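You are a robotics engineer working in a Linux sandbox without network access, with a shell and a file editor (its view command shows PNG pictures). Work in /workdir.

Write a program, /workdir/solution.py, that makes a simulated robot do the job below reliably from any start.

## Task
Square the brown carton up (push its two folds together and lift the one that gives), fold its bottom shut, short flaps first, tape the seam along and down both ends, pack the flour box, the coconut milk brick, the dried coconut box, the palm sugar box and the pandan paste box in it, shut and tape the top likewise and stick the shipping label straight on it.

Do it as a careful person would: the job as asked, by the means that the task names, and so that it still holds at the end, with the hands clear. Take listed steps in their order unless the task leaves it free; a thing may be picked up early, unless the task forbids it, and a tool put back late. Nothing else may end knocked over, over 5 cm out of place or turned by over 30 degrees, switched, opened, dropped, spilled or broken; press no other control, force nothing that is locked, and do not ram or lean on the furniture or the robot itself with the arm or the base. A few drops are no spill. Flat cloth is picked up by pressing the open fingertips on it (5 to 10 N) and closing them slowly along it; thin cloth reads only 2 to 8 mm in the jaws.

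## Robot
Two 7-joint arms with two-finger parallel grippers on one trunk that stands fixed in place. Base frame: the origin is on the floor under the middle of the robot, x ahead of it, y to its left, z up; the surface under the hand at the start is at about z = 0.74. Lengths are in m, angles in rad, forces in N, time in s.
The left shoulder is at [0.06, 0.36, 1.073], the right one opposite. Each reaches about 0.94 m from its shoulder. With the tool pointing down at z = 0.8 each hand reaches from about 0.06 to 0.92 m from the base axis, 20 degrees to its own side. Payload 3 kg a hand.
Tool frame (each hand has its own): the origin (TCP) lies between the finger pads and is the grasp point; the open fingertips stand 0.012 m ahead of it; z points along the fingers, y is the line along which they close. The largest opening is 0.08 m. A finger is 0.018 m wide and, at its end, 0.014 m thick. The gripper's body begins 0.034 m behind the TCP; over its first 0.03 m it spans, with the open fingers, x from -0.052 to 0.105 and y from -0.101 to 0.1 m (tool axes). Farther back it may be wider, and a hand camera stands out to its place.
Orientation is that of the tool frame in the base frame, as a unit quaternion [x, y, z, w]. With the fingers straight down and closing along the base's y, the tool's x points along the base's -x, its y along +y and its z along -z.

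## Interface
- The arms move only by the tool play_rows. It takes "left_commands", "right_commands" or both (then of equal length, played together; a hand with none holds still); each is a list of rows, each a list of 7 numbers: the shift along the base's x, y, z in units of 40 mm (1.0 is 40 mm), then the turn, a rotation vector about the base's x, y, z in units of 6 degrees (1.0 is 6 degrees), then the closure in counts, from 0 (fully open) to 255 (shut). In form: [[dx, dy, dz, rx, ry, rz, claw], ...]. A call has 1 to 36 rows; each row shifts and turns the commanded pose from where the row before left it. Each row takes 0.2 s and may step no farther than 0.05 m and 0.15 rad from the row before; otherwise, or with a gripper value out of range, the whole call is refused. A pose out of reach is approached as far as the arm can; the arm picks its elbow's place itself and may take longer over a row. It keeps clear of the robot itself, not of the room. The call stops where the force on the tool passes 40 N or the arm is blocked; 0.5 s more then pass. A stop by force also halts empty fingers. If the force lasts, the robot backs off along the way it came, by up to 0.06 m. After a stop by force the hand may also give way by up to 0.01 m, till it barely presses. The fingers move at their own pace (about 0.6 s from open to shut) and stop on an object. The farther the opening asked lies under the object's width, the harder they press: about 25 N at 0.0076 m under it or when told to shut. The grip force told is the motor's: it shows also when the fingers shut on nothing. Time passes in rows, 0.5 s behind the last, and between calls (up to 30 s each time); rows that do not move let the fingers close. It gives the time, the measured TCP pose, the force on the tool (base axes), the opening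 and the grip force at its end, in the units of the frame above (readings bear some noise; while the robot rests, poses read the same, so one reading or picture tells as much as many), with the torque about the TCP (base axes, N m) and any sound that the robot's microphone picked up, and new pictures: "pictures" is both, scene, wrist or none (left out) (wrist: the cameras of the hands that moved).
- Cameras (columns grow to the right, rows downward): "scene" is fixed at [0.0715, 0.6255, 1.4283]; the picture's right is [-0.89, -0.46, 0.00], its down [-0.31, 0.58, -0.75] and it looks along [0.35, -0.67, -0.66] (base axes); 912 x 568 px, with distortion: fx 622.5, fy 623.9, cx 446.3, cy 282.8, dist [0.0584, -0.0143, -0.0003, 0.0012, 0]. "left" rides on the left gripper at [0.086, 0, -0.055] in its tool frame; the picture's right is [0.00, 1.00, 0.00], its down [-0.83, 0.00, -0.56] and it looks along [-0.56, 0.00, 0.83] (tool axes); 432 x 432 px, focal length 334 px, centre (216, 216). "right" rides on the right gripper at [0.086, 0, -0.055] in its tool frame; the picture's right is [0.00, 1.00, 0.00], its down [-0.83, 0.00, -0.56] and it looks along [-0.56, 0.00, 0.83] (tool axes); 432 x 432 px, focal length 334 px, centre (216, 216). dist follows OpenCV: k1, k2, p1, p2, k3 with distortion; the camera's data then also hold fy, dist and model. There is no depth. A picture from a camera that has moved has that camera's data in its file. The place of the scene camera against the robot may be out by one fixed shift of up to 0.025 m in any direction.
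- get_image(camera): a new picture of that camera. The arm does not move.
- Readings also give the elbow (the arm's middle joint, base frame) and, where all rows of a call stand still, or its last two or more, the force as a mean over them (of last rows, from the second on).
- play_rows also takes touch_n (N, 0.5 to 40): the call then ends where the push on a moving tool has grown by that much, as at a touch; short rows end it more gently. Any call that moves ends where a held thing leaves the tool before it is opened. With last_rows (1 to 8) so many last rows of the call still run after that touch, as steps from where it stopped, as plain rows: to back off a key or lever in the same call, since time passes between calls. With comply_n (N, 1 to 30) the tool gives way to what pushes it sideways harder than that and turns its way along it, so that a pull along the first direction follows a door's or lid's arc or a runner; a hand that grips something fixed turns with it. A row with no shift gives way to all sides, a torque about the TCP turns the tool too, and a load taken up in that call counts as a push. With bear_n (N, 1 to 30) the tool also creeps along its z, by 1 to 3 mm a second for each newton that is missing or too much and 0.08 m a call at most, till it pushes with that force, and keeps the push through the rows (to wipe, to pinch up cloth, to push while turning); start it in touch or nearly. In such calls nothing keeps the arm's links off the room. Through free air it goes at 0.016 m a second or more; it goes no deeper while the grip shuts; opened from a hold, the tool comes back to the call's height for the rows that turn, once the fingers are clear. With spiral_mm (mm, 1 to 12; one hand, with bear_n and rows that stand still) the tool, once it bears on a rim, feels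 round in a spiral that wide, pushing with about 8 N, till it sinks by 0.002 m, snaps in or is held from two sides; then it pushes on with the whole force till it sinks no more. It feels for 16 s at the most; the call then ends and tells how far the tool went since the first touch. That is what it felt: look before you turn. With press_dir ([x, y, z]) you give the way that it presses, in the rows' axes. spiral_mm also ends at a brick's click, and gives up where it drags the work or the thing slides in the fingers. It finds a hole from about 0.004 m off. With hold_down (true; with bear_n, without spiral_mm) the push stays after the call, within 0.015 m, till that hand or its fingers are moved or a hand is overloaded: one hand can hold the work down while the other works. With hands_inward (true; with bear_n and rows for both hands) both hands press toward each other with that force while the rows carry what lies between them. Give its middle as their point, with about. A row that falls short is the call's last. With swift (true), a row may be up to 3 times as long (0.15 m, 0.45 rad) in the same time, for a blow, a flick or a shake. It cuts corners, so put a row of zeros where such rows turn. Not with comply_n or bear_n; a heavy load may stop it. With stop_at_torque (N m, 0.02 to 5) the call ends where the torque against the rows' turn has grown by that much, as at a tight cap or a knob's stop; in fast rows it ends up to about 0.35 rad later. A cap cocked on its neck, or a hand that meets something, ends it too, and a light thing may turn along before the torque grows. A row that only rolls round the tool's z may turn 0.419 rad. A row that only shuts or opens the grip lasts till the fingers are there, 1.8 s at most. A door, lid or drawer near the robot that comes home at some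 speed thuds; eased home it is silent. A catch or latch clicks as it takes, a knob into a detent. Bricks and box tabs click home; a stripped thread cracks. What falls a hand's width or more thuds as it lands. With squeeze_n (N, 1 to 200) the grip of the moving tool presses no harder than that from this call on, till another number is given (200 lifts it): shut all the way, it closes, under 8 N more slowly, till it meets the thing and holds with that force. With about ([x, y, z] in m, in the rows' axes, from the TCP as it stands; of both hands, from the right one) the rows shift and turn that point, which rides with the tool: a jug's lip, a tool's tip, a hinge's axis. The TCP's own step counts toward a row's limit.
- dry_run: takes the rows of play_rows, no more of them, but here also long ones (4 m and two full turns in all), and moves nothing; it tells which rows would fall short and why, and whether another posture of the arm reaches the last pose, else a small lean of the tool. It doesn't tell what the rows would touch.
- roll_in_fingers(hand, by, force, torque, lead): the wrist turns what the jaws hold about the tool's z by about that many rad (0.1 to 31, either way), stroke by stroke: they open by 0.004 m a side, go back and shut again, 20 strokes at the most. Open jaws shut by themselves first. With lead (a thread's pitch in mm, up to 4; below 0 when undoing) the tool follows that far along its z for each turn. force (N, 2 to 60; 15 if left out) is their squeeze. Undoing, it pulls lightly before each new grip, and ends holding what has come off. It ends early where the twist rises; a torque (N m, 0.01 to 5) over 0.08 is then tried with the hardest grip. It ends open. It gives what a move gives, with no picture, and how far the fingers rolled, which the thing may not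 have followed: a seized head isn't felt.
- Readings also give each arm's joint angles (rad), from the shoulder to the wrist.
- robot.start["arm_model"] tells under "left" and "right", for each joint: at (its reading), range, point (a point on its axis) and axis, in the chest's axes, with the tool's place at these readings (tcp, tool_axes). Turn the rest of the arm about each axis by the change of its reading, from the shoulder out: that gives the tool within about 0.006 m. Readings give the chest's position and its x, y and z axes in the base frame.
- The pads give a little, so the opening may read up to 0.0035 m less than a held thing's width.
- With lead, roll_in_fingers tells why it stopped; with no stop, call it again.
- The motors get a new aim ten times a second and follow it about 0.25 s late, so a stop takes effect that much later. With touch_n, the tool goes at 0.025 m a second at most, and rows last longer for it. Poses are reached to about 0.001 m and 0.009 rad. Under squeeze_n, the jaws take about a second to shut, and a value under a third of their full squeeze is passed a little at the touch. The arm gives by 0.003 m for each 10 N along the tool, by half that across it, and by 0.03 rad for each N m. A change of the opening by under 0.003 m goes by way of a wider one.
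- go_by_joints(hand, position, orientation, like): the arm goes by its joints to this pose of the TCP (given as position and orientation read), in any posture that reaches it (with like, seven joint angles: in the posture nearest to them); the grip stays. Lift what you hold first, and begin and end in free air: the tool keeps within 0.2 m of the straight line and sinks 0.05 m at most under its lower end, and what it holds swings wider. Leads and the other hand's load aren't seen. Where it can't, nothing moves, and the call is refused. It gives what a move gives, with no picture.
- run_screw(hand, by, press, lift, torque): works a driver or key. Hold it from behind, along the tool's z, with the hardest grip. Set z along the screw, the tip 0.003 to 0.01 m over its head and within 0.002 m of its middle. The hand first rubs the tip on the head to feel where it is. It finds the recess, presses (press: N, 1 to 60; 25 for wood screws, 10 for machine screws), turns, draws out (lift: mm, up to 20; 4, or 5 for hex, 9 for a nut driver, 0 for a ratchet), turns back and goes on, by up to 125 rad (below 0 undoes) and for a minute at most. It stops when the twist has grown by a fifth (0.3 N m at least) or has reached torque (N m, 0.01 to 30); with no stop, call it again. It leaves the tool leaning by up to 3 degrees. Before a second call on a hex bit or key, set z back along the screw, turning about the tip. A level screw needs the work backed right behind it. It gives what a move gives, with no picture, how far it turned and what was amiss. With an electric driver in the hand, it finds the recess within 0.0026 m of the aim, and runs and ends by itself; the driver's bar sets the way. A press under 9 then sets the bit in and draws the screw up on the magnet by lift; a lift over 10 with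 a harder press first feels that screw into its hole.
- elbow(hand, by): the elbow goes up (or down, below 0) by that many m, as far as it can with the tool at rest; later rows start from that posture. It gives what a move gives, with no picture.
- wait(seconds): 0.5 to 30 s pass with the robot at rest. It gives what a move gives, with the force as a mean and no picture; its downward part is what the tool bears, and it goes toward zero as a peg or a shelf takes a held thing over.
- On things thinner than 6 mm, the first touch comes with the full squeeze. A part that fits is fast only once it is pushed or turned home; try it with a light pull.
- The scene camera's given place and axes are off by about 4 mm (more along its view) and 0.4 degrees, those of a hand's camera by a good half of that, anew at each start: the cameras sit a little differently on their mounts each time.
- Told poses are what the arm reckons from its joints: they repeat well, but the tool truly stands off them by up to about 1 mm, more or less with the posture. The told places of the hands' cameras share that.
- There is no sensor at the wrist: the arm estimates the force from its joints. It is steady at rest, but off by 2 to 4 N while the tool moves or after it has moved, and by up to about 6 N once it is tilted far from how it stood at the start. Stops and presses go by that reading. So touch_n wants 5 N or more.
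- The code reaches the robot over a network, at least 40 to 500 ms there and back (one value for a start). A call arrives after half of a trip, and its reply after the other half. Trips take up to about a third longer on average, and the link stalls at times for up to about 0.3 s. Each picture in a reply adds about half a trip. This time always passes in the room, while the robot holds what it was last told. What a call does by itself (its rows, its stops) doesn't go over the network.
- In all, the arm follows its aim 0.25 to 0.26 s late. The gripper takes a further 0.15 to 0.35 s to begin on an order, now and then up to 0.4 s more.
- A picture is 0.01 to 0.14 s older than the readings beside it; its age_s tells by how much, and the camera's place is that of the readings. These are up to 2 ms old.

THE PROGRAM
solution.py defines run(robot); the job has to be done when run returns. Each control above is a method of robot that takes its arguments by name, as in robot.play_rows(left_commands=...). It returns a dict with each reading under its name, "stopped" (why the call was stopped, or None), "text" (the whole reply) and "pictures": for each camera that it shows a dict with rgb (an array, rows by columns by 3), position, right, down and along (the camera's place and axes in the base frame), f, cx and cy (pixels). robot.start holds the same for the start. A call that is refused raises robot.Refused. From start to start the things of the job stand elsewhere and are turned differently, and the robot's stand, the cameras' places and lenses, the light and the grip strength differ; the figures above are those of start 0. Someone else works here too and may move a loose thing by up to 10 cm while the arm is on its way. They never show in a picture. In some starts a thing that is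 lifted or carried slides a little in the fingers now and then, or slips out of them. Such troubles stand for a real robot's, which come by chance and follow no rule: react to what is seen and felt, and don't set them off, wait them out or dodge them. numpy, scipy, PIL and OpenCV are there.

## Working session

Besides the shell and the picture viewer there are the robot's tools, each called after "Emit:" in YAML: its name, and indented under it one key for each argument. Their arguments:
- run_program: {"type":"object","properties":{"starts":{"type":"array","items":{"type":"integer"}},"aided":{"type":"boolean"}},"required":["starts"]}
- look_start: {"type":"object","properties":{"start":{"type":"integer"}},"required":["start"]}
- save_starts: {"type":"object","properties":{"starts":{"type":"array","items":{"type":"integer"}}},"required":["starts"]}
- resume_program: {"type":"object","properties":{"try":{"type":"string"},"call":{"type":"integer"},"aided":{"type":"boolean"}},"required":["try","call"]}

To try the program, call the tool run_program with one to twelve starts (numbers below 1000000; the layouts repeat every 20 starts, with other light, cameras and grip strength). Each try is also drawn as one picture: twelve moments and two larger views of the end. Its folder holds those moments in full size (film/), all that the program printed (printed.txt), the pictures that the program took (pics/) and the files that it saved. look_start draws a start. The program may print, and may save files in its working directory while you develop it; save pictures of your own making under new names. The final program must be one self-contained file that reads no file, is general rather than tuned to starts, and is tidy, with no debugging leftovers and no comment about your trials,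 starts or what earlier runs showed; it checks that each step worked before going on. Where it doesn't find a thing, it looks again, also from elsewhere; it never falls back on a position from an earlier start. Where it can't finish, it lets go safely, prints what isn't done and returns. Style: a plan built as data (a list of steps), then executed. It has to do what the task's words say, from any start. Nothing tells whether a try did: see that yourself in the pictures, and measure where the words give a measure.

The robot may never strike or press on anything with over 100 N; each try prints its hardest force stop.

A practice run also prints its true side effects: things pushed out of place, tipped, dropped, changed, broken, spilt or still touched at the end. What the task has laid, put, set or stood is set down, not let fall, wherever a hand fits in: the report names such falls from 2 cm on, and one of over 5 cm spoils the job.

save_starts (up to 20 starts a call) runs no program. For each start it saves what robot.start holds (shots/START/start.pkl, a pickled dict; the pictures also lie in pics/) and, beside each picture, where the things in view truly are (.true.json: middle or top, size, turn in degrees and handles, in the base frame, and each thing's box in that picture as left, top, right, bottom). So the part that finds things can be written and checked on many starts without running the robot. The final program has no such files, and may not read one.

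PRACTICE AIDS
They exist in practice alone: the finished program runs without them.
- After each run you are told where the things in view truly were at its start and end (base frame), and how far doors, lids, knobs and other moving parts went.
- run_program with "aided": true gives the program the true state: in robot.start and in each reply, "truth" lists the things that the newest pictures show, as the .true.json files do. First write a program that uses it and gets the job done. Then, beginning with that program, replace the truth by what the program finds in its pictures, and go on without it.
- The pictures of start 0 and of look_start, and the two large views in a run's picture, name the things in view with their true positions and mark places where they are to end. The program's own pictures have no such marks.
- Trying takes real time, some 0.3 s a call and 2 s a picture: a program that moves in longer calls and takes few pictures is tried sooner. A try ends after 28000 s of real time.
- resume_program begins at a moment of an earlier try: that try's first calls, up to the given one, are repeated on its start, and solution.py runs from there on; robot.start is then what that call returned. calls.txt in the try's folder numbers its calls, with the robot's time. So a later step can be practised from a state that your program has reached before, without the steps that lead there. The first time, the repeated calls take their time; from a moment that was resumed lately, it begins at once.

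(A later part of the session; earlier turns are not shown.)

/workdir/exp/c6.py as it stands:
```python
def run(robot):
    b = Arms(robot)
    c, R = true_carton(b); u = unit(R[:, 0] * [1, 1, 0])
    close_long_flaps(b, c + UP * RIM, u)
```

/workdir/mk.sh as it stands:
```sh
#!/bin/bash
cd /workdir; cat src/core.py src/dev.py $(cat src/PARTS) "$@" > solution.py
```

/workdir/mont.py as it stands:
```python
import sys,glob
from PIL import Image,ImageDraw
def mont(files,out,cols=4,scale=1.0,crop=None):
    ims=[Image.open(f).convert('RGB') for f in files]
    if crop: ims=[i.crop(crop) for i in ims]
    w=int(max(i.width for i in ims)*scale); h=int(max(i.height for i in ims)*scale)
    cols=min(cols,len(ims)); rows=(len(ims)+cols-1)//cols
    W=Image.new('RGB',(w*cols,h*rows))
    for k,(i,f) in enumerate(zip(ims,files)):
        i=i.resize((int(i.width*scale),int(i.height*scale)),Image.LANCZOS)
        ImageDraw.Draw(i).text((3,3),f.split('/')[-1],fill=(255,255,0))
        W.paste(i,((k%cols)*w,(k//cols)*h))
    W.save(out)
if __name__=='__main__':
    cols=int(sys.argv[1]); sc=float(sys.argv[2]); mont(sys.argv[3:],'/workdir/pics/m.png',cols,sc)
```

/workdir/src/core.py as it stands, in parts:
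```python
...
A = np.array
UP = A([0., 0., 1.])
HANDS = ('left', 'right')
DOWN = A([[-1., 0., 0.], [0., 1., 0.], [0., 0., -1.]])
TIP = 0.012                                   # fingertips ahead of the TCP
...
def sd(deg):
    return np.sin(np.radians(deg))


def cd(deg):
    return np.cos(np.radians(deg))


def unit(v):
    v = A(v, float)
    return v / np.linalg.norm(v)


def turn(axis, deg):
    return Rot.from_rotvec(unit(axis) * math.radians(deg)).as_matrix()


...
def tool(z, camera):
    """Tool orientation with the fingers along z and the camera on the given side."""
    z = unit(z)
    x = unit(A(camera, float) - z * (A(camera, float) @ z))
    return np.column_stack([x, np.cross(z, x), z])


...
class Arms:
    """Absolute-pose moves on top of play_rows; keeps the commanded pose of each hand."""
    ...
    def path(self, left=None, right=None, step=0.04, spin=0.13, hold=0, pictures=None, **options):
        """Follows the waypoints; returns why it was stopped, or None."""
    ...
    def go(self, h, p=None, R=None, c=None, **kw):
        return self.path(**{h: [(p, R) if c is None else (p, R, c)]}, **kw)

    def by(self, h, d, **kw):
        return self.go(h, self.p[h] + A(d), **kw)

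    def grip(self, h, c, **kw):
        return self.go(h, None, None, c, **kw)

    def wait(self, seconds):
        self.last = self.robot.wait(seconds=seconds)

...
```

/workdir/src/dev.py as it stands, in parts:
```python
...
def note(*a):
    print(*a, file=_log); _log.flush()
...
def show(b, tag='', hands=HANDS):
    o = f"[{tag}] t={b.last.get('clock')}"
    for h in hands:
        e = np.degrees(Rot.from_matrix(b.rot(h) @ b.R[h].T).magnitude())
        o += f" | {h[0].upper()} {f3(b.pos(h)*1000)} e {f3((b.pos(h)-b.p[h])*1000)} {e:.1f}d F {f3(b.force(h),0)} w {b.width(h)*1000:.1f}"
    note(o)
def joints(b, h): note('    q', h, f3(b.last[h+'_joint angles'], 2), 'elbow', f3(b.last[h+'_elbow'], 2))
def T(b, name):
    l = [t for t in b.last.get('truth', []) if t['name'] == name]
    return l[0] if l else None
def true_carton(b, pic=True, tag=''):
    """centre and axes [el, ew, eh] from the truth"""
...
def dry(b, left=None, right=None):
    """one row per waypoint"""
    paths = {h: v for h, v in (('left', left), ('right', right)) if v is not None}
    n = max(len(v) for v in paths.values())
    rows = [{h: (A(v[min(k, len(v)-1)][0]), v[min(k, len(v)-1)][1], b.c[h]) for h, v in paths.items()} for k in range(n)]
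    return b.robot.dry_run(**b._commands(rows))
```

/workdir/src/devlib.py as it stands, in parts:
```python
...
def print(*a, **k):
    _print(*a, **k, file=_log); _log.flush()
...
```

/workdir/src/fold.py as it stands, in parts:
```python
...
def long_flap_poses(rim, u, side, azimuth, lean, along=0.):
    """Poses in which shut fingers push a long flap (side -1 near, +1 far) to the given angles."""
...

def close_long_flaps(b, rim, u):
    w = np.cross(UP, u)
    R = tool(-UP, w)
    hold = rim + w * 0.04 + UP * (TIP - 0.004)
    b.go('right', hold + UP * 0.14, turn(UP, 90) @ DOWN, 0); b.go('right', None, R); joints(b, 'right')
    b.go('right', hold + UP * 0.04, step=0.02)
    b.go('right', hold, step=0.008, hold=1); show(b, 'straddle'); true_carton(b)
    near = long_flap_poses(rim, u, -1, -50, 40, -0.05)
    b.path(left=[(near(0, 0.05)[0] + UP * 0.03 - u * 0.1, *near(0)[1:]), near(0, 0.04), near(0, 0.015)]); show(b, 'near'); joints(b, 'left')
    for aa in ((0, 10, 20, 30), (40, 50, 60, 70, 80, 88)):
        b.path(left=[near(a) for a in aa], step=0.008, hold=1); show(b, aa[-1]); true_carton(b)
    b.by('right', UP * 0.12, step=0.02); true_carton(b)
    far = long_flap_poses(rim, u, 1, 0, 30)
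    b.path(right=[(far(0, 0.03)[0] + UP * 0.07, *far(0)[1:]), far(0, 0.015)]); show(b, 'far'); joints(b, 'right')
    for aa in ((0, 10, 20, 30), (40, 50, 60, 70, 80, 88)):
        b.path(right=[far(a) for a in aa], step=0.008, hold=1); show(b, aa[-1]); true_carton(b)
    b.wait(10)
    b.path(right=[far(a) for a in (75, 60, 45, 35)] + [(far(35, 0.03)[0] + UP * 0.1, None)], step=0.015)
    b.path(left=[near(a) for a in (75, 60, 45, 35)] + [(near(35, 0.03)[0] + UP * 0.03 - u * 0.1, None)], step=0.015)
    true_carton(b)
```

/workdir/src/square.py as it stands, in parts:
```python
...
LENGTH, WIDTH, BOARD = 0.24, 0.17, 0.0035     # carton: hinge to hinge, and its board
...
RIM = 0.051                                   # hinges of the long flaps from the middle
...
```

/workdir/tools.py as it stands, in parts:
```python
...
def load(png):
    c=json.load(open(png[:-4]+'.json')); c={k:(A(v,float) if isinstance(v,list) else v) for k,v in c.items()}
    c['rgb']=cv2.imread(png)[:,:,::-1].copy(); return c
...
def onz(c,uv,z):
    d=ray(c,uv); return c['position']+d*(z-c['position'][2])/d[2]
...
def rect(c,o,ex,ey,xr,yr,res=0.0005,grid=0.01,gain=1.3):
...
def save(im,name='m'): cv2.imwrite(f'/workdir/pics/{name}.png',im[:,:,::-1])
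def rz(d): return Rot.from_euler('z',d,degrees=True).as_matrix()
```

```bash
cd /workdir; ./lg 900
```

```text
left hand would fall short: row 28, 29, 30, 31, 32, 33, 34, 35, 36 (row 28: the arm would meet the other arm; short by 0.006 m and 0.0 rad; another posture of the arm reaches the last pose) ['stopped', 'text', 'left hand would fall short', 'truth', 'pictures']
first dist 0.106
cams out dist 0.100
cams in dist 0.166
R down, L cam out dist 0.100
R down, L lean 20 cam below dist 0.040
R down, L lean 20 cam above dist 0.090
R down, L lean 20 cam near dist 0.039
R camout, L lean 20 cam below dist 0.037
both lean 20 cam below every row is in reach
both lean 20 cam near every row is in reach
R down, L lean 45 cam below every row is in reach
R down, L lean 45 cam above dist 0.039
R down, L lean 45 cam near every row is in reach
R camout, L lean 45 cam below every row is in reach
both lean 45 cam below every row is in reach
both lean 45 cam near every row is in reach
R down, L lean 70 cam below every row is in reach
R down, L lean 70 cam above every row is in reach
R down, L lean 70 cam near every row is in reach
R camout, L lean 70 cam below every row is in reach
both lean 70 cam below every row is in reach
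both lean 70 cam near every row is in reach
R down, L lean 90 cam below every row is in reach
R down, L lean 90 cam above every row is in reach
R down, L lean 90 cam near every row is in reach
R camout, L lean 90 cam below every row is in reach
both lean 90 cam below every row is in reach
both lean 90 cam near every row is in reach
```

```bash
cd /workdir
python3 - <<'E'
s=open('src/fold.py').read()
i=s.index('def close_long_flaps')
s=s[:i]+'''def close_long_flaps(b, rim, u):
    w = np.cross(UP, u)
    R = tool(-UP, -w)
    hold = rim - w * 0.04 + UP * (TIP - 0.004)
    far = long_flap_poses(rim, u, 1, -50, 40, 0.04)
    near = long_flap_poses(rim, u, -1, -50, 40, -0.04)
    b.path(left=[(hold + UP * 0.14, R, 0)], right=[(far(0, 0.04)[0] + UP * 0.06 + u * 0.12, turn(UP, 60) @ DOWN, 255)]); joints(b, 'left')
    b.go('left', hold + UP * 0.04, step=0.02)
    b.go('left', hold, step=0.008, hold=1); show(b, 'straddle'); true_carton(b)
    b.path(right=[(None, far(0)[1]), far(0, 0.04), far(0, 0.015)]); show(b, 'far'); joints(b, 'right')
    for aa in ((0, 10, 20, 30), (40, 50, 60, 70, 80, 88)):
        b.path(right=[far(a) for a in aa], step=0.008, hold=1); show(b, aa[-1]); true_carton(b)
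    b.by('left', UP * 0.12, step=0.02); true_carton(b)
    b.path(left=[(near(0, 0.04)[0] + UP * 0.07, *near(0)[1:]), near(0, 0.015)]); show(b, 'near'); joints(b, 'left')
    for aa in ((0, 10, 20, 30), (40, 50, 60, 70, 80, 88)):
        b.path(left=[near(a) for a in aa], step=0.008, hold=1); show(b, aa[-1]); true_carton(b)
    b.wait(15)
    b.path(left=[near(a) for a in (75, 60, 45, 35)] + [(near(35, 0.03)[0] + UP * 0.06 - u * 0.1, None)],
           right=[far(a) for a in (75, 60, 45, 35)] + [(far(35, 0.03)[0] + UP * 0.06 + u * 0.1, None)], step=0.015)
    true_carton(b)
'''
open('src/fold.py','w').write(s)
E
./mk.sh exp/c6.py
```

```text
(no output)
```

Emit:
resume_program:
  try: "runs/023_start4"
  call: 85
  aided: true

```text
start 4: the program ran to its end; ended at 384 s after 20 calls; force stops 0; side effects: none; picture: runs/028_start4/film.png
truly, at the start (base frame, m): brown carton middle [0.518, -0.103, 0.742], turned -90.0 degrees; flour box middle [0.556, 0.106, 0.76], turned 20.0 degrees; brown carton inside top [0.473, -0.103, 0.828], turned -90.0 degrees; coconut milk brick middle [0.492, 0.274, 0.758], turned -14.0 degrees; dried coconut box middle [0.75, 0.028, 0.759], turned -112.0 degrees; palm sugar box middle [0.741, -0.165, 0.757], turned 2.0 degrees; pandan paste box middle [0.663, 0.21, 0.757], turned -151.0 degrees; shipping label middle [0.79, 0.185, 0.815], turned -59.0 degrees; wooden pusher middle [0.603, 0.325, 0.781], turned -90.0 degrees; brown carton back top flap middle [0.612, -0.273, 0.752], turned to 0.0 degrees (shut 90.0, open 0.0); brown carton front top flap middle [0.612, -0.103, 0.742], turned to 0.0 degrees (shut 90.0, open 0.0); brown carton back wall middle [0.518, -0.273, 0.752], turned to 178.0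 degrees (shut 90.0, open 0.0); brown carton left top flap middle [0.608, -0.068, 0.749], turned to 0.0 degrees (shut 90.0, open 0.0); crank handle middle [0.49, 0.376, 0.753], turned 0.0 degrees; carton leaflet middle [0.932, -0.185, 0.873], turned -90.0 degrees; brown carton left wall middle [0.518, -0.068, 0.749], turned to 2.0 degrees (shut 90.0, open 0.0)
truly, at the end (base frame, m): brown carton middle [0.425, -0.181, 0.876], turned -97.0 degrees; flour box middle [0.582, 0.085, 0.76], turned 44.0 degrees; coconut milk brick middle [0.492, 0.274, 0.758], turned -14.0 degrees; dried coconut box middle [0.75, 0.028, 0.759], turned -112.0 degrees; palm sugar box middle [0.741, -0.165, 0.757], turned 2.0 degrees; pandan paste box middle [0.663, 0.21, 0.757], turned -151.0 degrees; shipping label middle [0.79, 0.185, 0.815], turned -59.0 degrees; brown carton front bottom flap middle [0.457, -0.185, 0.955], turned to 49.4 degrees (shut 90.0, open 0.0); brown carton left bottom flap middle [0.523, -0.111, 0.924], turned to 88.7 degrees (shut 90.0, open 0.0); brown carton back bottom flap middle [0.568, -0.193, 0.958], turned to 44.3 degrees (shut 90.0, open 0.0); brown carton right bottom flap middle [0.5, -0.267, 0.924], turned to 88.8 degrees (shut 90.0, open 0.0); brown carton left wall middle [0.527, -0.068, 0.876], turned to 92.0 degrees (shut 90.0, open 0.0); brown carton right wall middle [0.496, -0.31, 0.876], turned to 92.0 degrees (shut 90.0, open 0.0); brown carton back wall middle [0.598, -0.197, 0.876], turned to 88.0 degrees (shut 90.0, open 0.0); brown carton left top flap middle [0.527, -0.068, 0.787], turned to -0.0 degrees (shut 90.0, open 0.0); brown carton right top flap middle [0.496, -0.31, 0.787], turned to 0.0 degrees (shut 90.0, open 0.0)
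truly, parts that move: brown carton back top flap turns from 90 (shut) to 0 (open) degrees: 0 at the start, -2.1 to 1.4 on the way, -2.1 at the end; brown carton front top flap turns from 90 (shut) to 0 (open) degrees: 0 at the start, 0 to 2.9 on the way, 2.8 at the end; brown carton back wall turns from 90 (shut) to 0 (open) degrees: 178 at the start, 87.9 to 178 on the way, 88 at the end; brown carton left top flap turns from 90 (shut) to 0 (open) degrees: 0 at the start, 0 to 0 on the way, -0 at the end; brown carton left wall turns from 90 (shut) to 0 (open) degrees: 2 at the start, 2 to 92.1 on the way, 92 at the end; brown carton back bottom flap turns from 90 (shut) to 0 (open) degrees: 0 at the start, 0 to 76.7 on the way, 44.3 at the end; brown carton front bottom flap turns from 90 (shut) to 0 (open) degrees: 0.1 at the start, 0.1 to 84.2 on the way, 49.4 at the end; brown carton left bottom flap turns from 90 (shut) to 0 (open) degrees: 77.7 at the start, 77.7 to 92.8 on the way, 88.7 at the end
```

```bash
cd /workdir; ./lg
```

```text
    C 517 -191 876 yaw -89.3 eh 0.00 -0.00 -1.00 res 1 bB=0 lB=78 rB=77 fB=0 bT=1
    q left 0.28 0.62 0.88 1.41 -0.48 1.33 1.19 elbow 0.26 0.24 1.30
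[straddle] t=336.5 | L 478 -192 935 e 1 -0 -0 0.2d F 0 -1 4 w 79.8 | R 668 -356 1070 e 1 -1 2 0.2d F 1 -0 1 w 0.0
    C 517 -191 876 yaw -89.3 eh -0.00 0.00 -1.00 res 1 bB=0 lB=93 rB=92 fB=0 fT=1
[far] t=341.5 | L 478 -192 935 e 1 -0 -0 0.2d F -2 -1 3 w 80.0 | R 641 -236 1010 e 0 -1 1 0.3d F 0 -2 -0 w 0.0
    q right 0.01 0.46 0.03 1.61 0.52 1.55 -2.38 elbow 0.27 -0.36 1.32
[30] t=344.2 | L 477 -192 935 e 0 -0 0 0.2d F -2 -0 4 w 80.0 | R 588 -237 1004 e 1 -1 4 0.4d F 4 -1 6 w 0.0
    C 504 -191 876 yaw -91.1 eh 0.00 0.00 -1.00 res 1 bB=16 lB=92 rB=92 fB=4 bT=1
[88] t=348.3 | L 475 -192 934 e -2 -0 -1 0.3d F -6 0 3 w 80.0 | R 572 -238 962 e 6 -2 16 0.5d F 8 0 30 w 0.0
    C 505 -191 876 yaw -91.1 eh 0.00 0.00 -1.00 res 2 bB=49 lB=93 rB=93 fB=1 bT=1
    C 504 -191 876 yaw -90.9 eh 0.00 0.00 -1.00 res 1 bB=74 lB=89 rB=89 fB=2 bT=1
[near] t=355.6 | L 393 -147 1008 e -0 -0 -0 0.2d F 1 -1 1 w 0.0 | R 567 -238 951 e 1 -2 5 0.2d F -0 -1 6 w 0.0
    q left -1.37 -0.16 2.36 2.41 0.01 -0.08 0.17 elbow 0.10 0.24 1.38
[30] t=358.3 | L 448 -145 1001 e -0 1 1 0.2d F -5 4 2 w 0.0 | R 569 -239 951 e 3 -3 4 0.2d F 6 -2 5 w 0.0
    C 512 -189 878 yaw -95.8 eh 0.00 0.01 -1.00 res 2 bB=77 lB=89 rB=88 fB=29 bT=-1
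[88] t=362.4 | L 470 -146 949 e 2 -1 3 0.3d F 3 -2 8 w 0.0 | R 566 -239 951 e 0 -2 4 0.3d F -2 -4 6 w 0.0
    C 510 -189 876 yaw -96.1 eh 0.00 0.00 -1.00 res 3 bB=76 lB=89 rB=90 fB=83 bT=-2
    C 512 -189 876 yaw -96.7 eh 0.00 0.00 -1.00 res 2 bB=44 lB=89 rB=89 fB=49 lT=-0
```

```bash
cd /workdir; tail -3 runs/028_start4/calls.txt; grep -n -A28 "ROLLER" src/devlib.py | head -70; python3 - <<'E'
import json,glob
for f in glob.glob('shots/*/pics/*true.json'):
    for t in json.load(open(f)):
        if 'tape' in t['name'] or 'gun' in t['name']: print(f.split('/')[1], f.split('/')[-1][4:9], {k:v for k,v in t.items() if k!='box'})
E
```

```text
103 378.9 s wait
104 382.8 s play_rows
105 383.3 s get_image
104:ROLLER = A([0.235, -0.034, 0])
105-def gunR(beta, t):
106-    x = -UP*cd(beta) + t*sd(beta); y = -(t*cd(beta) + UP*sd(beta))
107-    return np.column_stack([x, y, np.cross(x, y)])
108-def look(b, h, eye, tgt, right=(0,1,0)):
109-    p, R = cam_pose(eye, tgt, right); return b.go(h, p, R, pics='wrist')
110-def get_gun(b, pg, Rg):
111-    g = b.T('red tape gun')
112-    if g is None:
113-        b.go('right', [0.5,-0.42,1.1], DOWN, pics='wrist'); g = b.T('red tape gun')
114-    hp = A(g['handles'][0]); G = rz(g['yaw'])
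115-    R = G @ Rg; p = hp + G @ pg
116-    b.go('right', p + [0,0,0.12], R, 0); b.go('right', p, R, step=0.02)
117-    b.grip('right', 255); b.by('right', [0,0,0.25], step=0.03)
118-    return hp, GTraceback (most recent call last):
  File "<stdin>", line 4, in <module>
TypeError: string indices must be integers, not 'str'
```

```bash
cd /workdir; cat tools.py; python3 - <<'E'
import json,glob
fs=sorted(glob.glob('shots/*/pics/*true.json'))
d=json.load(open(fs[0])); print(type(d), list(d)[:5] if isinstance(d,dict) else '')
for f in fs:
    d=json.load(open(f)); L=[v for v in d.values() if isinstance(v,list)][0]
    for t in L:
        if isinstance(t,dict) and ('tape' in t['name'] or 'gun' in t['name']): print(f.split('/')[1], f.split('/')[-1][4:9], {k:v for k,v in t.items() if k not in('box','name')})
E
cat exp/g3.py; ls pics
```

```text
import json, numpy as np, cv2
from scipy.spatial.transform import Rotation as Rot
A=np.array
def load(png):
    c=json.load(open(png[:-4]+'.json')); c={k:(A(v,float) if isinstance(v,list) else v) for k,v in c.items()}
    c['rgb']=cv2.imread(png)[:,:,::-1].copy(); return c
def proj(c,P):
    d=A(P,float)-c['position']; x=d@c['right']; y=d@c['down']; z=d@c['along']
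    z=np.where(z>1e-3,z,np.nan); x=x/z; y=y/z
    if 'dist' in c:
        k1,k2,p1,p2,k3=c['dist']; r2=x*x+y*y; s=1+k1*r2+k2*r2*r2+k3*r2**3
        x,y=x*s+2*p1*x*y+p2*(r2+2*x*x), y*s+p1*(r2+2*y*y)+2*p2*x*y
    return np.stack([c['cx']+c['f']*x, c['cy']+c.get('fy',c['f'])*y],-1)
def ray(c,uv):
    u=(uv[0]-c['cx'])/c['f']; v=(uv[1]-c['cy'])/c.get('fy',c['f'])
    if 'dist' in c:
        u,v=cv2.undistortPoints(A([[[u,v]]]),np.eye(3),c['dist'])[0,0]
    d=c['along']+u*c['right']+v*c['down']; return d/np.linalg.norm(d)
def onz(c,uv,z):
    d=ray(c,uv); return c['position']+d*(z-c['position'][2])/d[2]
def tri(obs):
    M=np.zeros((3,3)); b=np.zeros(3)
    for c,uv in obs:
        d=ray(c,uv); Q=np.eye(3)-np.outer(d,d); M+=Q; b+=Q@c['position']
    return np.linalg.solve(M,b)
def rect(c,o,ex,ey,xr,yr,res=0.0005,grid=0.01,gain=1.3):
    xs=np.arange(xr[0],xr[1],res); ys=np.arange(yr[1],yr[0],-res)
    P=A(o)+xs[None,:,None]*A(ex)+ys[:,None,None]*A(ey)
    uv=np.nan_to_num(proj(c,P)-0.5,nan=-10).astype(np.float32)
    im=cv2.remap(c['rgb'],uv[...,0],uv[...,1],cv2.INTER_CUBIC); im=np.clip(im.astype(float)*gain,0,255).astype(np.uint8)
    if grid:
        ov=im.copy()
        for x in np.arange(np.ceil(xr[0]/grid),xr[1]/grid)*grid:
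            u=int(round((x-xr[0])/res)); cv2.line(ov,(u,0),(u,im.shape[0]),(0,255,255),1); cv2.putText(im,f'{x*1000:.0f}',(u+1,10),0,0.33,(255,255,0),1)
        for y in np.arange(np.ceil(yr[0]/grid),yr[1]/grid)*grid:
            v=int(round((yr[1]-y)/res)); cv2.line(ov,(0,v),(im.shape[1],v),(0,255,255),1); cv2.putText(im,f'{y*1000:.0f}',(1,v-1),0,0.33,(255,255,0),1)
        im=cv2.addWeighted(im,0.8,ov,0.2,0)
    return im
def save(im,name='m'): cv2.imwrite(f'/workdir/pics/{name}.png',im[:,:,::-1])
def rz(d): return Rot.from_euler('z',d,degrees=True).as_matrix()
<class 'dict'> ['time_s', 'things']
0 left. {'centre': [0.522, -0.385, 0.769], 'size': [0.307, 0.125, 0.058], 'yaw': -2.0, 'tilt': 0, 'foot_top_z': [0.74, 0.798], 'handles': [[0.428, -0.4, 0.769]]}
0 right {'centre': [0.522, -0.385, 0.769], 'size': [0.307, 0.125, 0.058], 'yaw': -2.0, 'tilt': 0, 'foot_top_z': [0.74, 0.798], 'handles': [[0.428, -0.4, 0.769]]}
0 scene {'centre': [0.522, -0.385, 0.769], 'size': [0.307, 0.125, 0.058], 'yaw': -2.0, 'tilt': 0, 'foot_top_z': [0.74, 0.798], 'handles': [[0.428, -0.4, 0.769]]}
1 left. {'centre': [0.457, -0.384, 0.769], 'size': [0.307, 0.125, 0.058], 'yaw': 11.0, 'tilt': 0, 'foot_top_z': [0.74, 0.798], 'handles': [[0.368, -0.419, 0.769]]}
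1 right {'centre': [0.457, -0.384, 0.769], 'size': [0.307, 0.125, 0.058], 'yaw': 11.0, 'tilt': 0, 'foot_top_z': [0.74, 0.798], 'handles': [[0.368, -0.419, 0.769]]}
1 scene {'centre': [0.457, -0.384, 0.769], 'size': [0.307, 0.125, 0.058], 'yaw': 11.0, 'tilt': 0, 'foot_top_z': [0.74, 0.798], 'handles': [[0.368, -0.419, 0.769]]}
19 left. {'centre': [0.494, -0.42, 0.769], 'size': [0.307, 0.125, 0.058], 'yaw': 9.0, 'tilt': 0, 'foot_top_z': [0.74, 0.798], 'handles': [[0.404, -0.452, 0.769]]}
19 right {'centre': [0.494, -0.42, 0.769], 'size': [0.307, 0.125, 0.058], 'yaw': 9.0, 'tilt': 0, 'foot_top_z': [0.74, 0.798], 'handles': [[0.404, -0.452, 0.769]]}
19 scene {'centre': [0.494, -0.42, 0.769], 'size': [0.307, 0.125, 0.058], 'yaw': 9.0, 'tilt': 0, 'foot_top_z': [0.74, 0.798], 'handles': [[0.404, -0.452, 0.769]]}
3 left. {'centre': [0.462, -0.476, 0.769], 'size': [0.307, 0.125, 0.058], 'yaw': 10.0, 'tilt': 0, 'foot_top_z': [0.74, 0.798], 'handles': [[0.373, -0.509, 0.769]]}
3 right {'centre': [0.462, -0.476, 0.769], 'size': [0.307, 0.125, 0.058], 'yaw': 10.0, 'tilt': 0, 'foot_top_z': [0.74, 0.798], 'handles': [[0.373, -0.509, 0.769]]}
3 scene {'centre': [0.462, -0.476, 0.769], 'size': [0.307, 0.125, 0.058], 'yaw': 10.0, 'tilt': 0, 'foot_top_z': [0.74, 0.798], 'handles': [[0.373, -0.509, 0.769]]}
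6 left. {'centre': [0.462, -0.476, 0.769], 'size': [0.307, 0.125, 0.058], 'yaw': 10.0, 'tilt': 0, 'foot_top_z': [0.74, 0.798], 'handles': [[0.373, -0.509, 0.769]]}
6 right {'centre': [0.462, -0.476, 0.769], 'size': [0.307, 0.125, 0.058], 'yaw': 10.0, 'tilt': 0, 'foot_top_z': [0.74, 0.798], 'handles': [[0.373, -0.509, 0.769]]}
6 scene {'centre': [0.462, -0.476, 0.769], 'size': [0.307, 0.125, 0.058], 'yaw': 10.0, 'tilt': 0, 'foot_top_z': [0.74, 0.798], 'handles': [[0.373, -0.509, 0.769]]}
def run(robot):
    b = Bot(robot)
    c = A(b.T('brown carton')['centre']); Rg = DOWN; pg = A([0.04,0,0]); get_gun(b, pg, Rg)
    t = A([-1.,0,0])
    def pose(q, phi):
        G = gunR(phi, t); return q - G @ ROLLER + G @ pg, G @ Rg
    q0 = A([c[0]+0.02, c[1]+0.035, 0.752+0.012])
    b.path(right=[pose(q0+UP*0.06, 0)], hold=3)
    look(b, 'left', [0.5,0.15,1.0], [0.5,-0.1,0.78], (-1,0,0))
    def trial(q, phi, pre, d=0.08):
        b.path(right=[pose(q+UP*0.05, phi), pose(q+UP*0.012, phi)], hold=3); b.show('near')
        b.by('right', [0,0,-0.04], step=0.002, touch_n=6)
        b.by('right', [0,0,-pre], step=0.002, hold=6); b.show('pre'); b.pic('left')
        b.by('right', t*d, step=0.01, hold=3); b.show('roll')
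        b.by('right', UP*0.05, step=0.005, hold=3); b.show('up'); b.pic('left'); print([x['name'] for x in b.last['truth'] if 'tape' in x['name']])
    trial(q0, 5, 0.008)
    trial(q0, 30, 0.014)
    t = rz(-40) @ A([0,1.,0]) if False else A([0,1.,0])
    look(b, 'left', [0.6,0.0,1.0], [0.55,-0.35,0.78], (-1,0,0))
    trial(A([c[0]+0.03, c[1]-0.29+0.04, 0.754+0.012]), 44, 0.012)
    b.pic('scene')
m.png
scenes0.png
scenes1.png
scenes2.png
scenes3.png
scenes4.png
scenes_rest.png
```

```bash
cd /workdir; cat > /tmp/t.py <<'E'
from tools import *
c=load('shots/1/pics/000_right.png'); G=rz(11)
im=rect(c,[0.368,-0.419,0.79],G[:,0],G[:,1],(-0.08,0.27),(-0.08,0.10),res=0.0004,grid=0.02)
c=load('shots/0/pics/000_scene.png'); G=rz(-2)
im2=rect(c,[0.428,-0.4,0.79],G[:,0],G[:,1],(-0.08,0.27),(-0.08,0.10),res=0.0004,grid=0.02)
save(np.vstack([im,im2]))
E
PYTHONPATH=. python3 /tmp/t.py; ls runs | head -30
```

```text
002_start0
003_start3
004_start3
005_start3
006_start3
007_start3
008_start3
009_start3
010_start3
011_start3
012_start4
013_start3
014_start3
015_start4
016_start4
017_start3
018_start3
019_start4
020_start4
021_start4
022_start4
023_start4
024_start4
025_start4
026_start4
027_start4
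028_start4Traceback (most recent call last):
  File "/tmp/t.py", line 1, in <module>
    from tools import *
  File "/workdir/tools.py", line 1, in <module>
    import json, numpy as np, cv2
ModuleNotFoundError: No module named 'cv2'
```

View /workdir/pics/m.png

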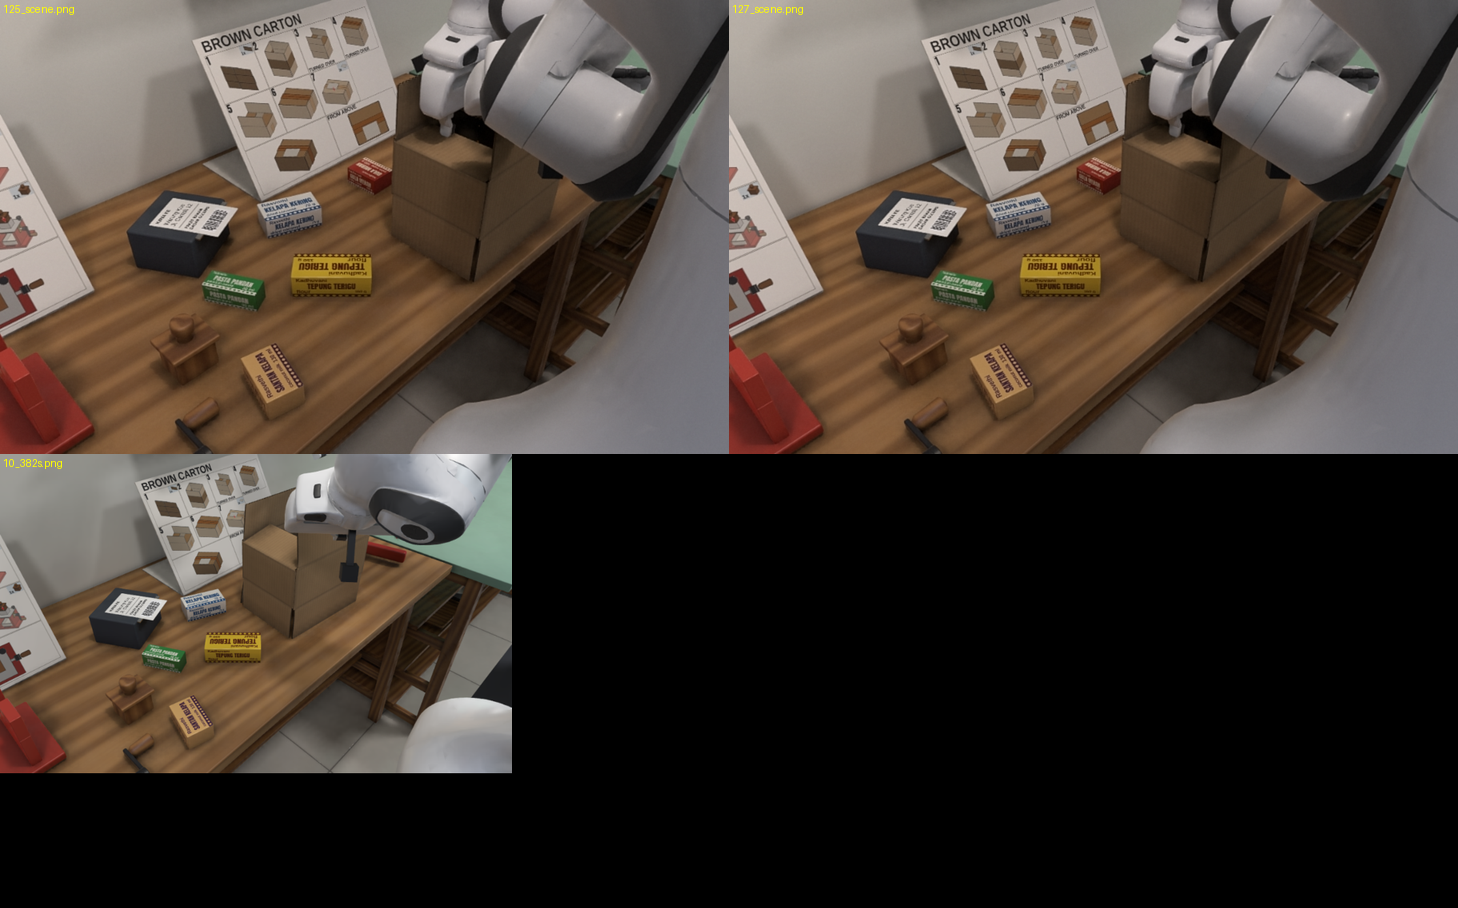

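```bash
cd /workdir; python3 - < /tmp/t.py && echo ok
```

```text
ok
```

View /workdir/pics/m.png

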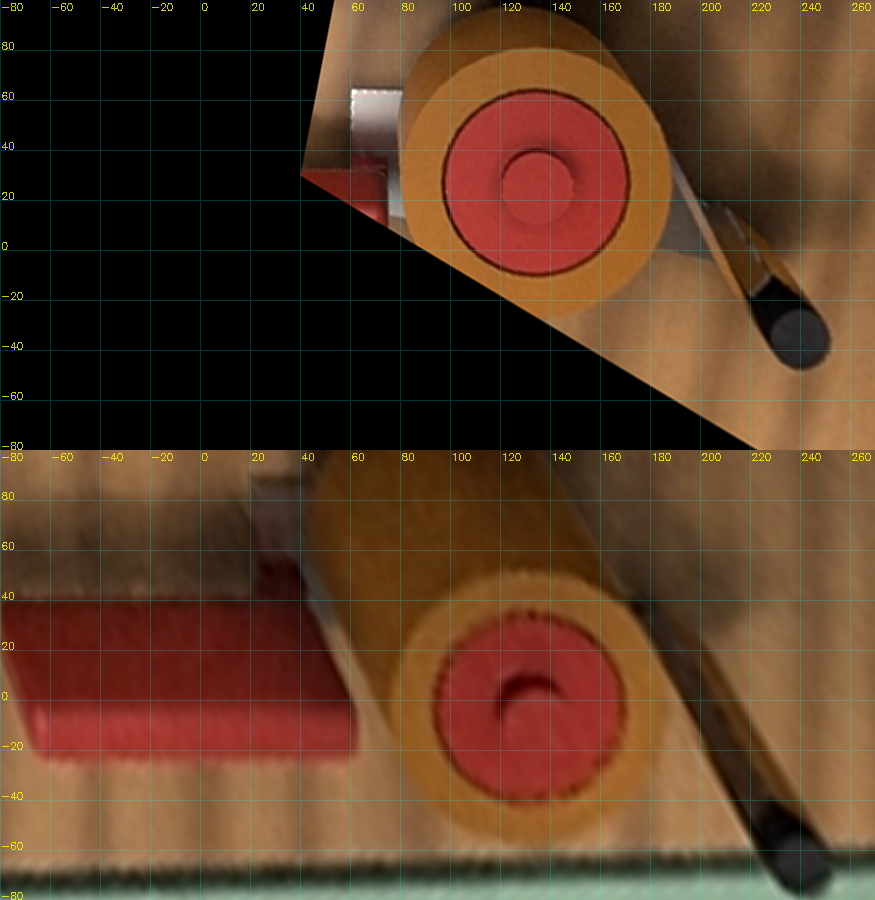

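```bash
cd /workdir; cat > src/tape.py <<'E'


ROLLER = A([0.235, -0.034, 0.])               # in the gun's frame: x to its head, z up as it lies


def gun_axes(tilt, travel):
    """The gun with its head down, leading the handle by tilt degrees."""
    x, y = travel * sd(tilt) - UP * cd(tilt), -travel * cd(tilt) - UP * sd(tilt)
    return np.column_stack([x, y, np.cross(x, y)])
E
echo "src/square.py src/fold.py src/tape.py" > src/PARTS
cat > exp/t1.py <<'E'
def run(robot):
    b = Arms(robot)
    c, R = true_carton(b); u = unit(R[:, 0] * [1, 1, 0]); t = -u; w = np.cross(UP, u)
    top = c + UP * (RIM + BOARD)
    b.path(right=[(A([0.55, -0.42, 1.1]), turn(UP, 70) @ DOWN, 0), (None, DOWN)], left=[(top + t * 0.1 + UP * 0.16, tool(-UP, t - w), 0), (top + t * 0.06 + UP * 0.12, tool(-UP, t))], pictures='wrist')
    g = T(b, 'red tape gun'); note(g); joints(b, 'left')
    hp = A(g['handles'][0]); G = turn(UP, g['yaw']); pg = A([0.04, 0, 0]); Rg = DOWN
    b.go('right', hp + G @ pg + UP * 0.1, G @ Rg); b.go('right', hp + G @ pg, step=0.02); b.grip('right', 255); show(b, 'gun')
    b.by('right', UP * 0.33, step=0.03)
    b.go('left', top + t * 0.06 + UP * (TIP + 0.004), step=0.008)
    b.by('left', -UP * 0.006, step=0.002, hold=3); show(b, 'hold'); true_carton(b)
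    def pose(s, h, tilt):
        Gn = gun_axes(tilt, t); q = top + t * s + UP * h
        return q - Gn @ ROLLER + Gn @ pg, Gn @ Rg
    e = -0.1235 - 0.012
    b.go('right', *pose(e - 0.06, 0.0, 25)); show(b, 'up'); joints(b, 'right')
    b.go('right', *pose(e - 0.015, -0.05, 25), hold=3, pictures='both'); show(b, 'wall')
    true_carton(b, False)
E
./mk.sh exp/t1.py
```

```text
(no output)
```

Emit:
resume_program:
  try: "runs/028_start4"
  call: 105
  aided: true

```text
start 4: the program crashed; ended at 390 s after 2 calls; force stops 0; side effects: none; picture: runs/029_start4/film.png
truly, at the start (base frame, m): brown carton middle [0.518, -0.103, 0.742], turned -90.0 degrees; flour box middle [0.556, 0.106, 0.76], turned 20.0 degrees; brown carton inside top [0.473, -0.103, 0.828], turned -90.0 degrees; coconut milk brick middle [0.492, 0.274, 0.758], turned -14.0 degrees; dried coconut box middle [0.75, 0.028, 0.759], turned -112.0 degrees; palm sugar box middle [0.741, -0.165, 0.757], turned 2.0 degrees; pandan paste box middle [0.663, 0.21, 0.757], turned -151.0 degrees; shipping label middle [0.79, 0.185, 0.815], turned -59.0 degrees; wooden pusher middle [0.603, 0.325, 0.781], turned -90.0 degrees; brown carton back top flap middle [0.612, -0.273, 0.752], turned to 0.0 degrees (shut 90.0, open 0.0); brown carton front top flap middle [0.612, -0.103, 0.742], turned to 0.0 degrees (shut 90.0, open 0.0); brown carton back wall middle [0.518, -0.273, 0.752], turned to 178.0 degrees (shut 90.0, open 0.0); brown carton left top flap middle [0.608, -0.068, 0.749], turned to 0.0 degrees (shut 90.0, open 0.0); crank handle middle [0.49, 0.376, 0.753], turned 0.0 degrees; carton leaflet middle [0.932, -0.185, 0.873], turned -90.0 degrees; brown carton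 left wall middle [0.518, -0.068, 0.749], turned to 2.0 degrees (shut 90.0, open 0.0)
truly, at the end (base frame, m): brown carton middle [0.425, -0.181, 0.876], turned -97.0 degrees; flour box middle [0.582, 0.085, 0.76], turned 44.0 degrees; brown carton inside top [0.511, -0.192, 0.921], turned -97.0 degrees; coconut milk brick middle [0.492, 0.274, 0.758], turned -14.0 degrees; dried coconut box middle [0.75, 0.028, 0.759], turned -112.0 degrees; palm sugar box middle [0.741, -0.165, 0.757], turned 2.0 degrees; pandan paste box middle [0.663, 0.21, 0.757], turned -151.0 degrees; shipping label middle [0.79, 0.185, 0.815], turned -59.0 degrees; brown carton back bottom flap middle [0.568, -0.193, 0.958], turned to 44.3 degrees (shut 90.0, open 0.0); brown carton front bottom flap middle [0.457, -0.185, 0.955], turned to 49.4 degrees (shut 90.0, open 0.0); brown carton left bottom flap middle [0.523, -0.111, 0.924], turned to 88.7 degrees (shut 90.0, open 0.0); brown carton left wall middle [0.527, -0.068, 0.876], turned to 92.0 degrees (shut 90.0, open 0.0); brown carton right bottom flap middle [0.5, -0.267, 0.924], turned to 88.8 degrees (shut 90.0, open 0.0); brown carton back wall middle [0.598, -0.197, 0.876], turned to 88.0 degrees (shut 90.0, open 0.0); brown carton right wall middle [0.496, -0.31, 0.876], turned to 92.0 degrees (shut 90.0, open 0.0); brown carton left top flap middle [0.527, -0.068, 0.787], turned to -0.0 degrees (shut 90.0, open 0.0)
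truly, parts that move: brown carton back top flap turns from 90 (shut) to 0 (open) degrees: 0 at the start, -2.1 to 1.4 on the way, -2.1 at the end; brown carton front top flap turns from 90 (shut) to 0 (open) degrees: 0 at the start, 0 to 5.5 on the way, 2.8 at the end; brown carton back wall turns from 90 (shut) to 0 (open) degrees: 178 at the start, 87.9 to 178 on the way, 88 at the end; brown carton left top flap turns from 90 (shut) to 0 (open) degrees: 0 at the start, 0 to 0 on the way, -0 at the end; brown carton left wall turns from 90 (shut) to 0 (open) degrees: 2 at the start, 2 to 92.1 on the way, 92 at the end; brown carton back bottom flap turns from 90 (shut) to 0 (open) degrees: 0 at the start, 0 to 76.7 on the way, 44.3 at the end; brown carton front bottom flap turns from 90 (shut) to 0 (open) degrees: 0.1 at the start, 0.1 to 84.2 on the way, 49.4 at the end; brown carton left bottom flap turns from 90 (shut) to 0 (open) degrees: 77.7 at the start, 77.7 to 92.8 on the way, 88.7 at the end
Traceback (most recent call last):
  File "solution.py", line 386, in run
    hp = A(g['handles'][0]); G = turn(UP, g['yaw']); pg = A([0.04, 0, 0]); Rg = DOWN
           ~^^^^^^^^^^^
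TypeError: 'NoneType' object is not subscriptable
```

```bash
cd /workdir; ./lg; R=$(ls -d runs/* | tail -1); tail -2 $R/calls.txt; python3 mont.py 3 0.8 $(ls $R/pics/*.png | tail -3)
```

```text
    C 512 -189 876 yaw -96.7 eh 0.00 0.00 -1.00 res 2 bB=44 lB=89 rB=89 fB=49 lT=-0
None
    q left -1.63 -0.56 2.27 1.56 0.44 1.24 -1.13 elbow 0.14 0.15 1.31
  File "<frozen runpy>", line 203, in _run_module_as_main
  File "<frozen runpy>", line 88, in _run_code
  File "solution.py", line 386, in run
    hp = A(g['handles'][0]); G = turn(UP, g['yaw']); pg = A([0.04, 0, 0]); Rg = DOWN
           ~^^^^^^^^^^^
TypeError: 'NoneType' object is not subscriptable
106 383.9 s get_image
107 389.1 s play_rows
```

View /workdir/pics/m.png

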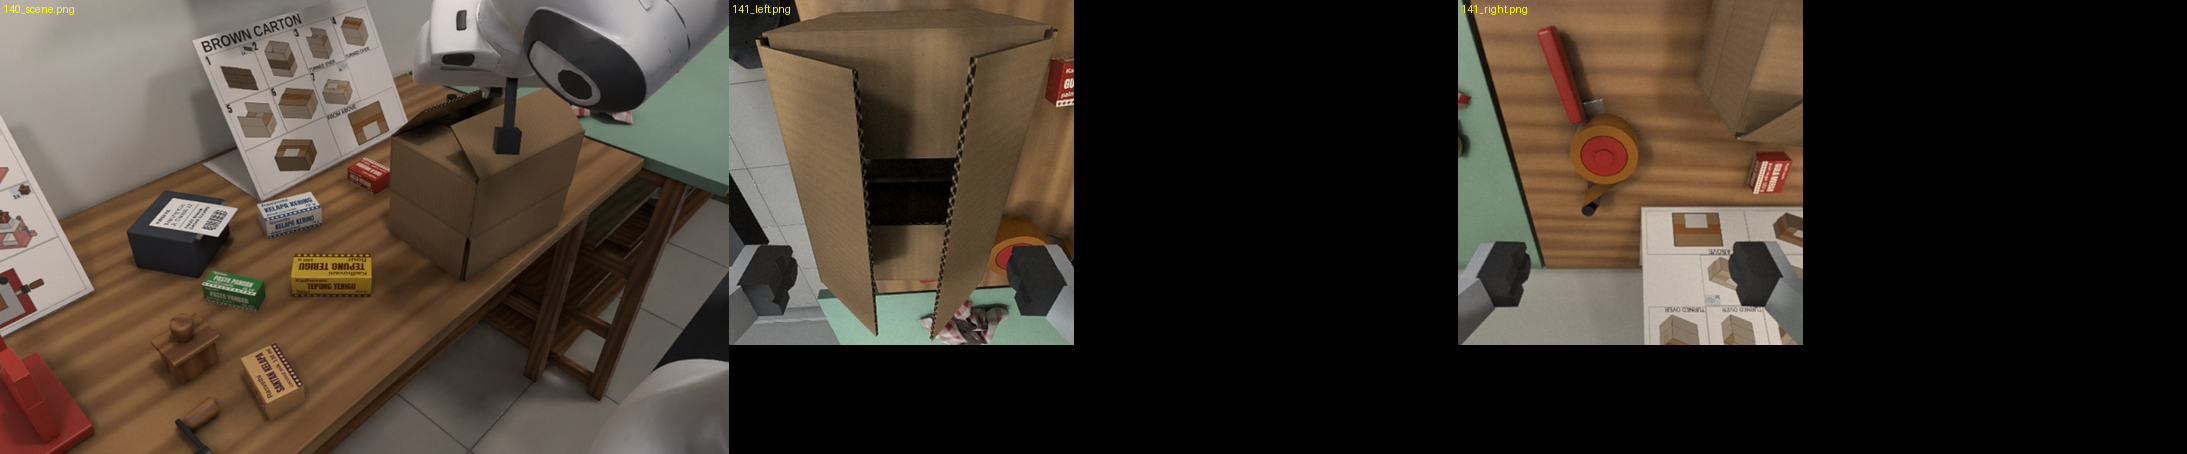

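```bash
cd /workdir; python3 - <<'E'
from tools import *
c=load('runs/029_start4/pics/141_right.png')
r=onz(c,(182.5,195),0.796); h=onz(c,(108,40),0.79); h2=onz(c,(147,150),0.79); ro=onz(c,(162,262),0.796)
print(r,h,h2,ro); d=h2-h; yaw=np.degrees(np.arctan2(d[1],d[0])); print(yaw)
hp=r-rz(yaw)@A([.13,.025,0]); print(hp, rz(-yaw)@(ro-hp))
G=rz(yaw); save(rect(c,[*hp[:2],0.792],G[:,0],G[:,1],(-0.08,0.27),(-0.08,0.10),res=0.0005,grid=0.02))
E
```

```text
[ 0.6775165  -0.46007749  0.796     ] [ 0.50560217 -0.52377751  0.79      ] [ 0.62002892 -0.49889379  0.79      ] [ 0.7896109  -0.49573897  0.796     ]
12.268760206559955
[ 0.55579793 -0.51213123  0.796     ] [ 0.23195637 -0.03366682  0.        ]
```

View /workdir/pics/m.png

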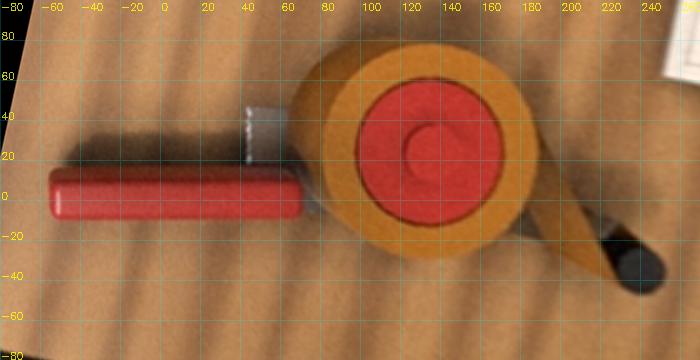

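```bash
cd /workdir; sed -i "s/g = T(b, 'red tape gun'); note(g)/g = {'handles': [[0.558, -0.5118, 0.769]], 'yaw': 12.3}/" exp/t1.py; ./mk.sh exp/t1.py
```

```text
(no output)
```

Emit:
resume_program:
  try: "runs/028_start4"
  call: 105
  aided: true

```text
start 4: the program ran to its end; ended at 412 s after 11 calls; force stops 0; side effects: kit carton back bottom is still touched; kit carton front bottom is still touched; kit gun is still touched; picture: runs/030_start4/film.png
truly, at the start (base frame, m): brown carton middle [0.518, -0.103, 0.742], turned -90.0 degrees; flour box middle [0.556, 0.106, 0.76], turned 20.0 degrees; brown carton inside top [0.473, -0.103, 0.828], turned -90.0 degrees; coconut milk brick middle [0.492, 0.274, 0.758], turned -14.0 degrees; dried coconut box middle [0.75, 0.028, 0.759], turned -112.0 degrees; palm sugar box middle [0.741, -0.165, 0.757], turned 2.0 degrees; pandan paste box middle [0.663, 0.21, 0.757], turned -151.0 degrees; shipping label middle [0.79, 0.185, 0.815], turned -59.0 degrees; wooden pusher middle [0.603, 0.325, 0.781], turned -90.0 degrees; brown carton back top flap middle [0.612, -0.273, 0.752], turned to 0.0 degrees (shut 90.0, open 0.0); brown carton front top flap middle [0.612, -0.103, 0.742], turned to 0.0 degrees (shut 90.0, open 0.0); brown carton back wall middle [0.518, -0.273, 0.752], turned to 178.0 degrees (shut 90.0, open 0.0); brown carton left top flap middle [0.608, -0.068, 0.749], turned to 0.0 degrees (shut 90.0, open 0.0); crank handle middle [0.49, 0.376, 0.753], turned 0.0 degrees; carton leaflet middle [0.932, -0.185, 0.873], turned -90.0 degrees; brown carton left wall middle [0.518, -0.068, 0.749], turned to 2.0 degrees (shut 90.0, open 0.0)
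truly, at the end (base frame, m): brown carton middle [0.425, -0.183, 0.877], turned -97.0 degrees; flour box middle [0.582, 0.085, 0.76], turned 44.0 degrees; brown carton inside top [0.511, -0.194, 0.921], turned -97.0 degrees; coconut milk brick middle [0.492, 0.274, 0.758], turned -14.0 degrees; dried coconut box middle [0.75, 0.028, 0.759], turned -112.0 degrees; palm sugar box middle [0.741, -0.165, 0.757], turned 2.0 degrees; pandan paste box middle [0.663, 0.21, 0.757], turned -151.0 degrees; shipping label middle [0.79, 0.185, 0.815], turned -59.0 degrees; brown carton left bottom flap middle [0.523, -0.113, 0.923], turned to 89.6 degrees (shut 90.0, open 0.0); brown carton back bottom flap middle [0.555, -0.193, 0.931], turned to 85.4 degrees (shut 90.0, open 0.0); brown carton front bottom flap middle [0.467, -0.188, 0.931], turned to 85.4 degrees (shut 90.0, open 0.0); red tape gun middle [0.5, -0.475, 1.035], turned 66.0 degrees; brown carton left wall middle [0.527, -0.07, 0.876], turned to 91.9 degrees (shut 90.0, open 0.0); brown carton back wall middle [0.598, -0.199, 0.877], turned to 88.1 degrees (shut 90.0, open 0.0); brown carton right bottom flap middle [0.5, -0.269, 0.924], turned to 89.6 degrees (shut 90.0, open 0.0); brown carton left top flap middle [0.527, -0.07, 0.786], turned to -0.0 degrees (shut 90.0, open 0.0)
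truly, parts that move: brown carton back top flap turns from 90 (shut) to 0 (open) degrees: 0 at the start, 0 to 0 on the way, 0 at the end; brown carton front top flap turns from 90 (shut) to 0 (open) degrees: 0 at the start, 0 to 0 on the way, 0 at the end; brown carton back wall turns from 90 (shut) to 0 (open) degrees: 178 at the start, 88 to 178 on the way, 88.1 at the end; brown carton left top flap turns from 90 (shut) to 0 (open) degrees: 0 at the start, 0 to 0 on the way, -0 at the end; brown carton left wall turns from 90 (shut) to 0 (open) degrees: 2 at the start, 2 to 92 on the way, 91.9 at the end; brown carton front bottom flap turns from 90 (shut) to 0 (open) degrees: 49.4 at the start, 49.4 to 85.4 on the way, 85.4 at the end; brown carton left bottom flap turns from 90 (shut) to 0 (open) degrees: 88.7 at the start, 88.7 to 89.6 on the way, 89.6 at the end; brown carton back bottom flap turns from 90 (shut) to 0 (open) degrees: 44.3 at the start, 44.3 to 85.4 on the way, 85.4 at the end
```

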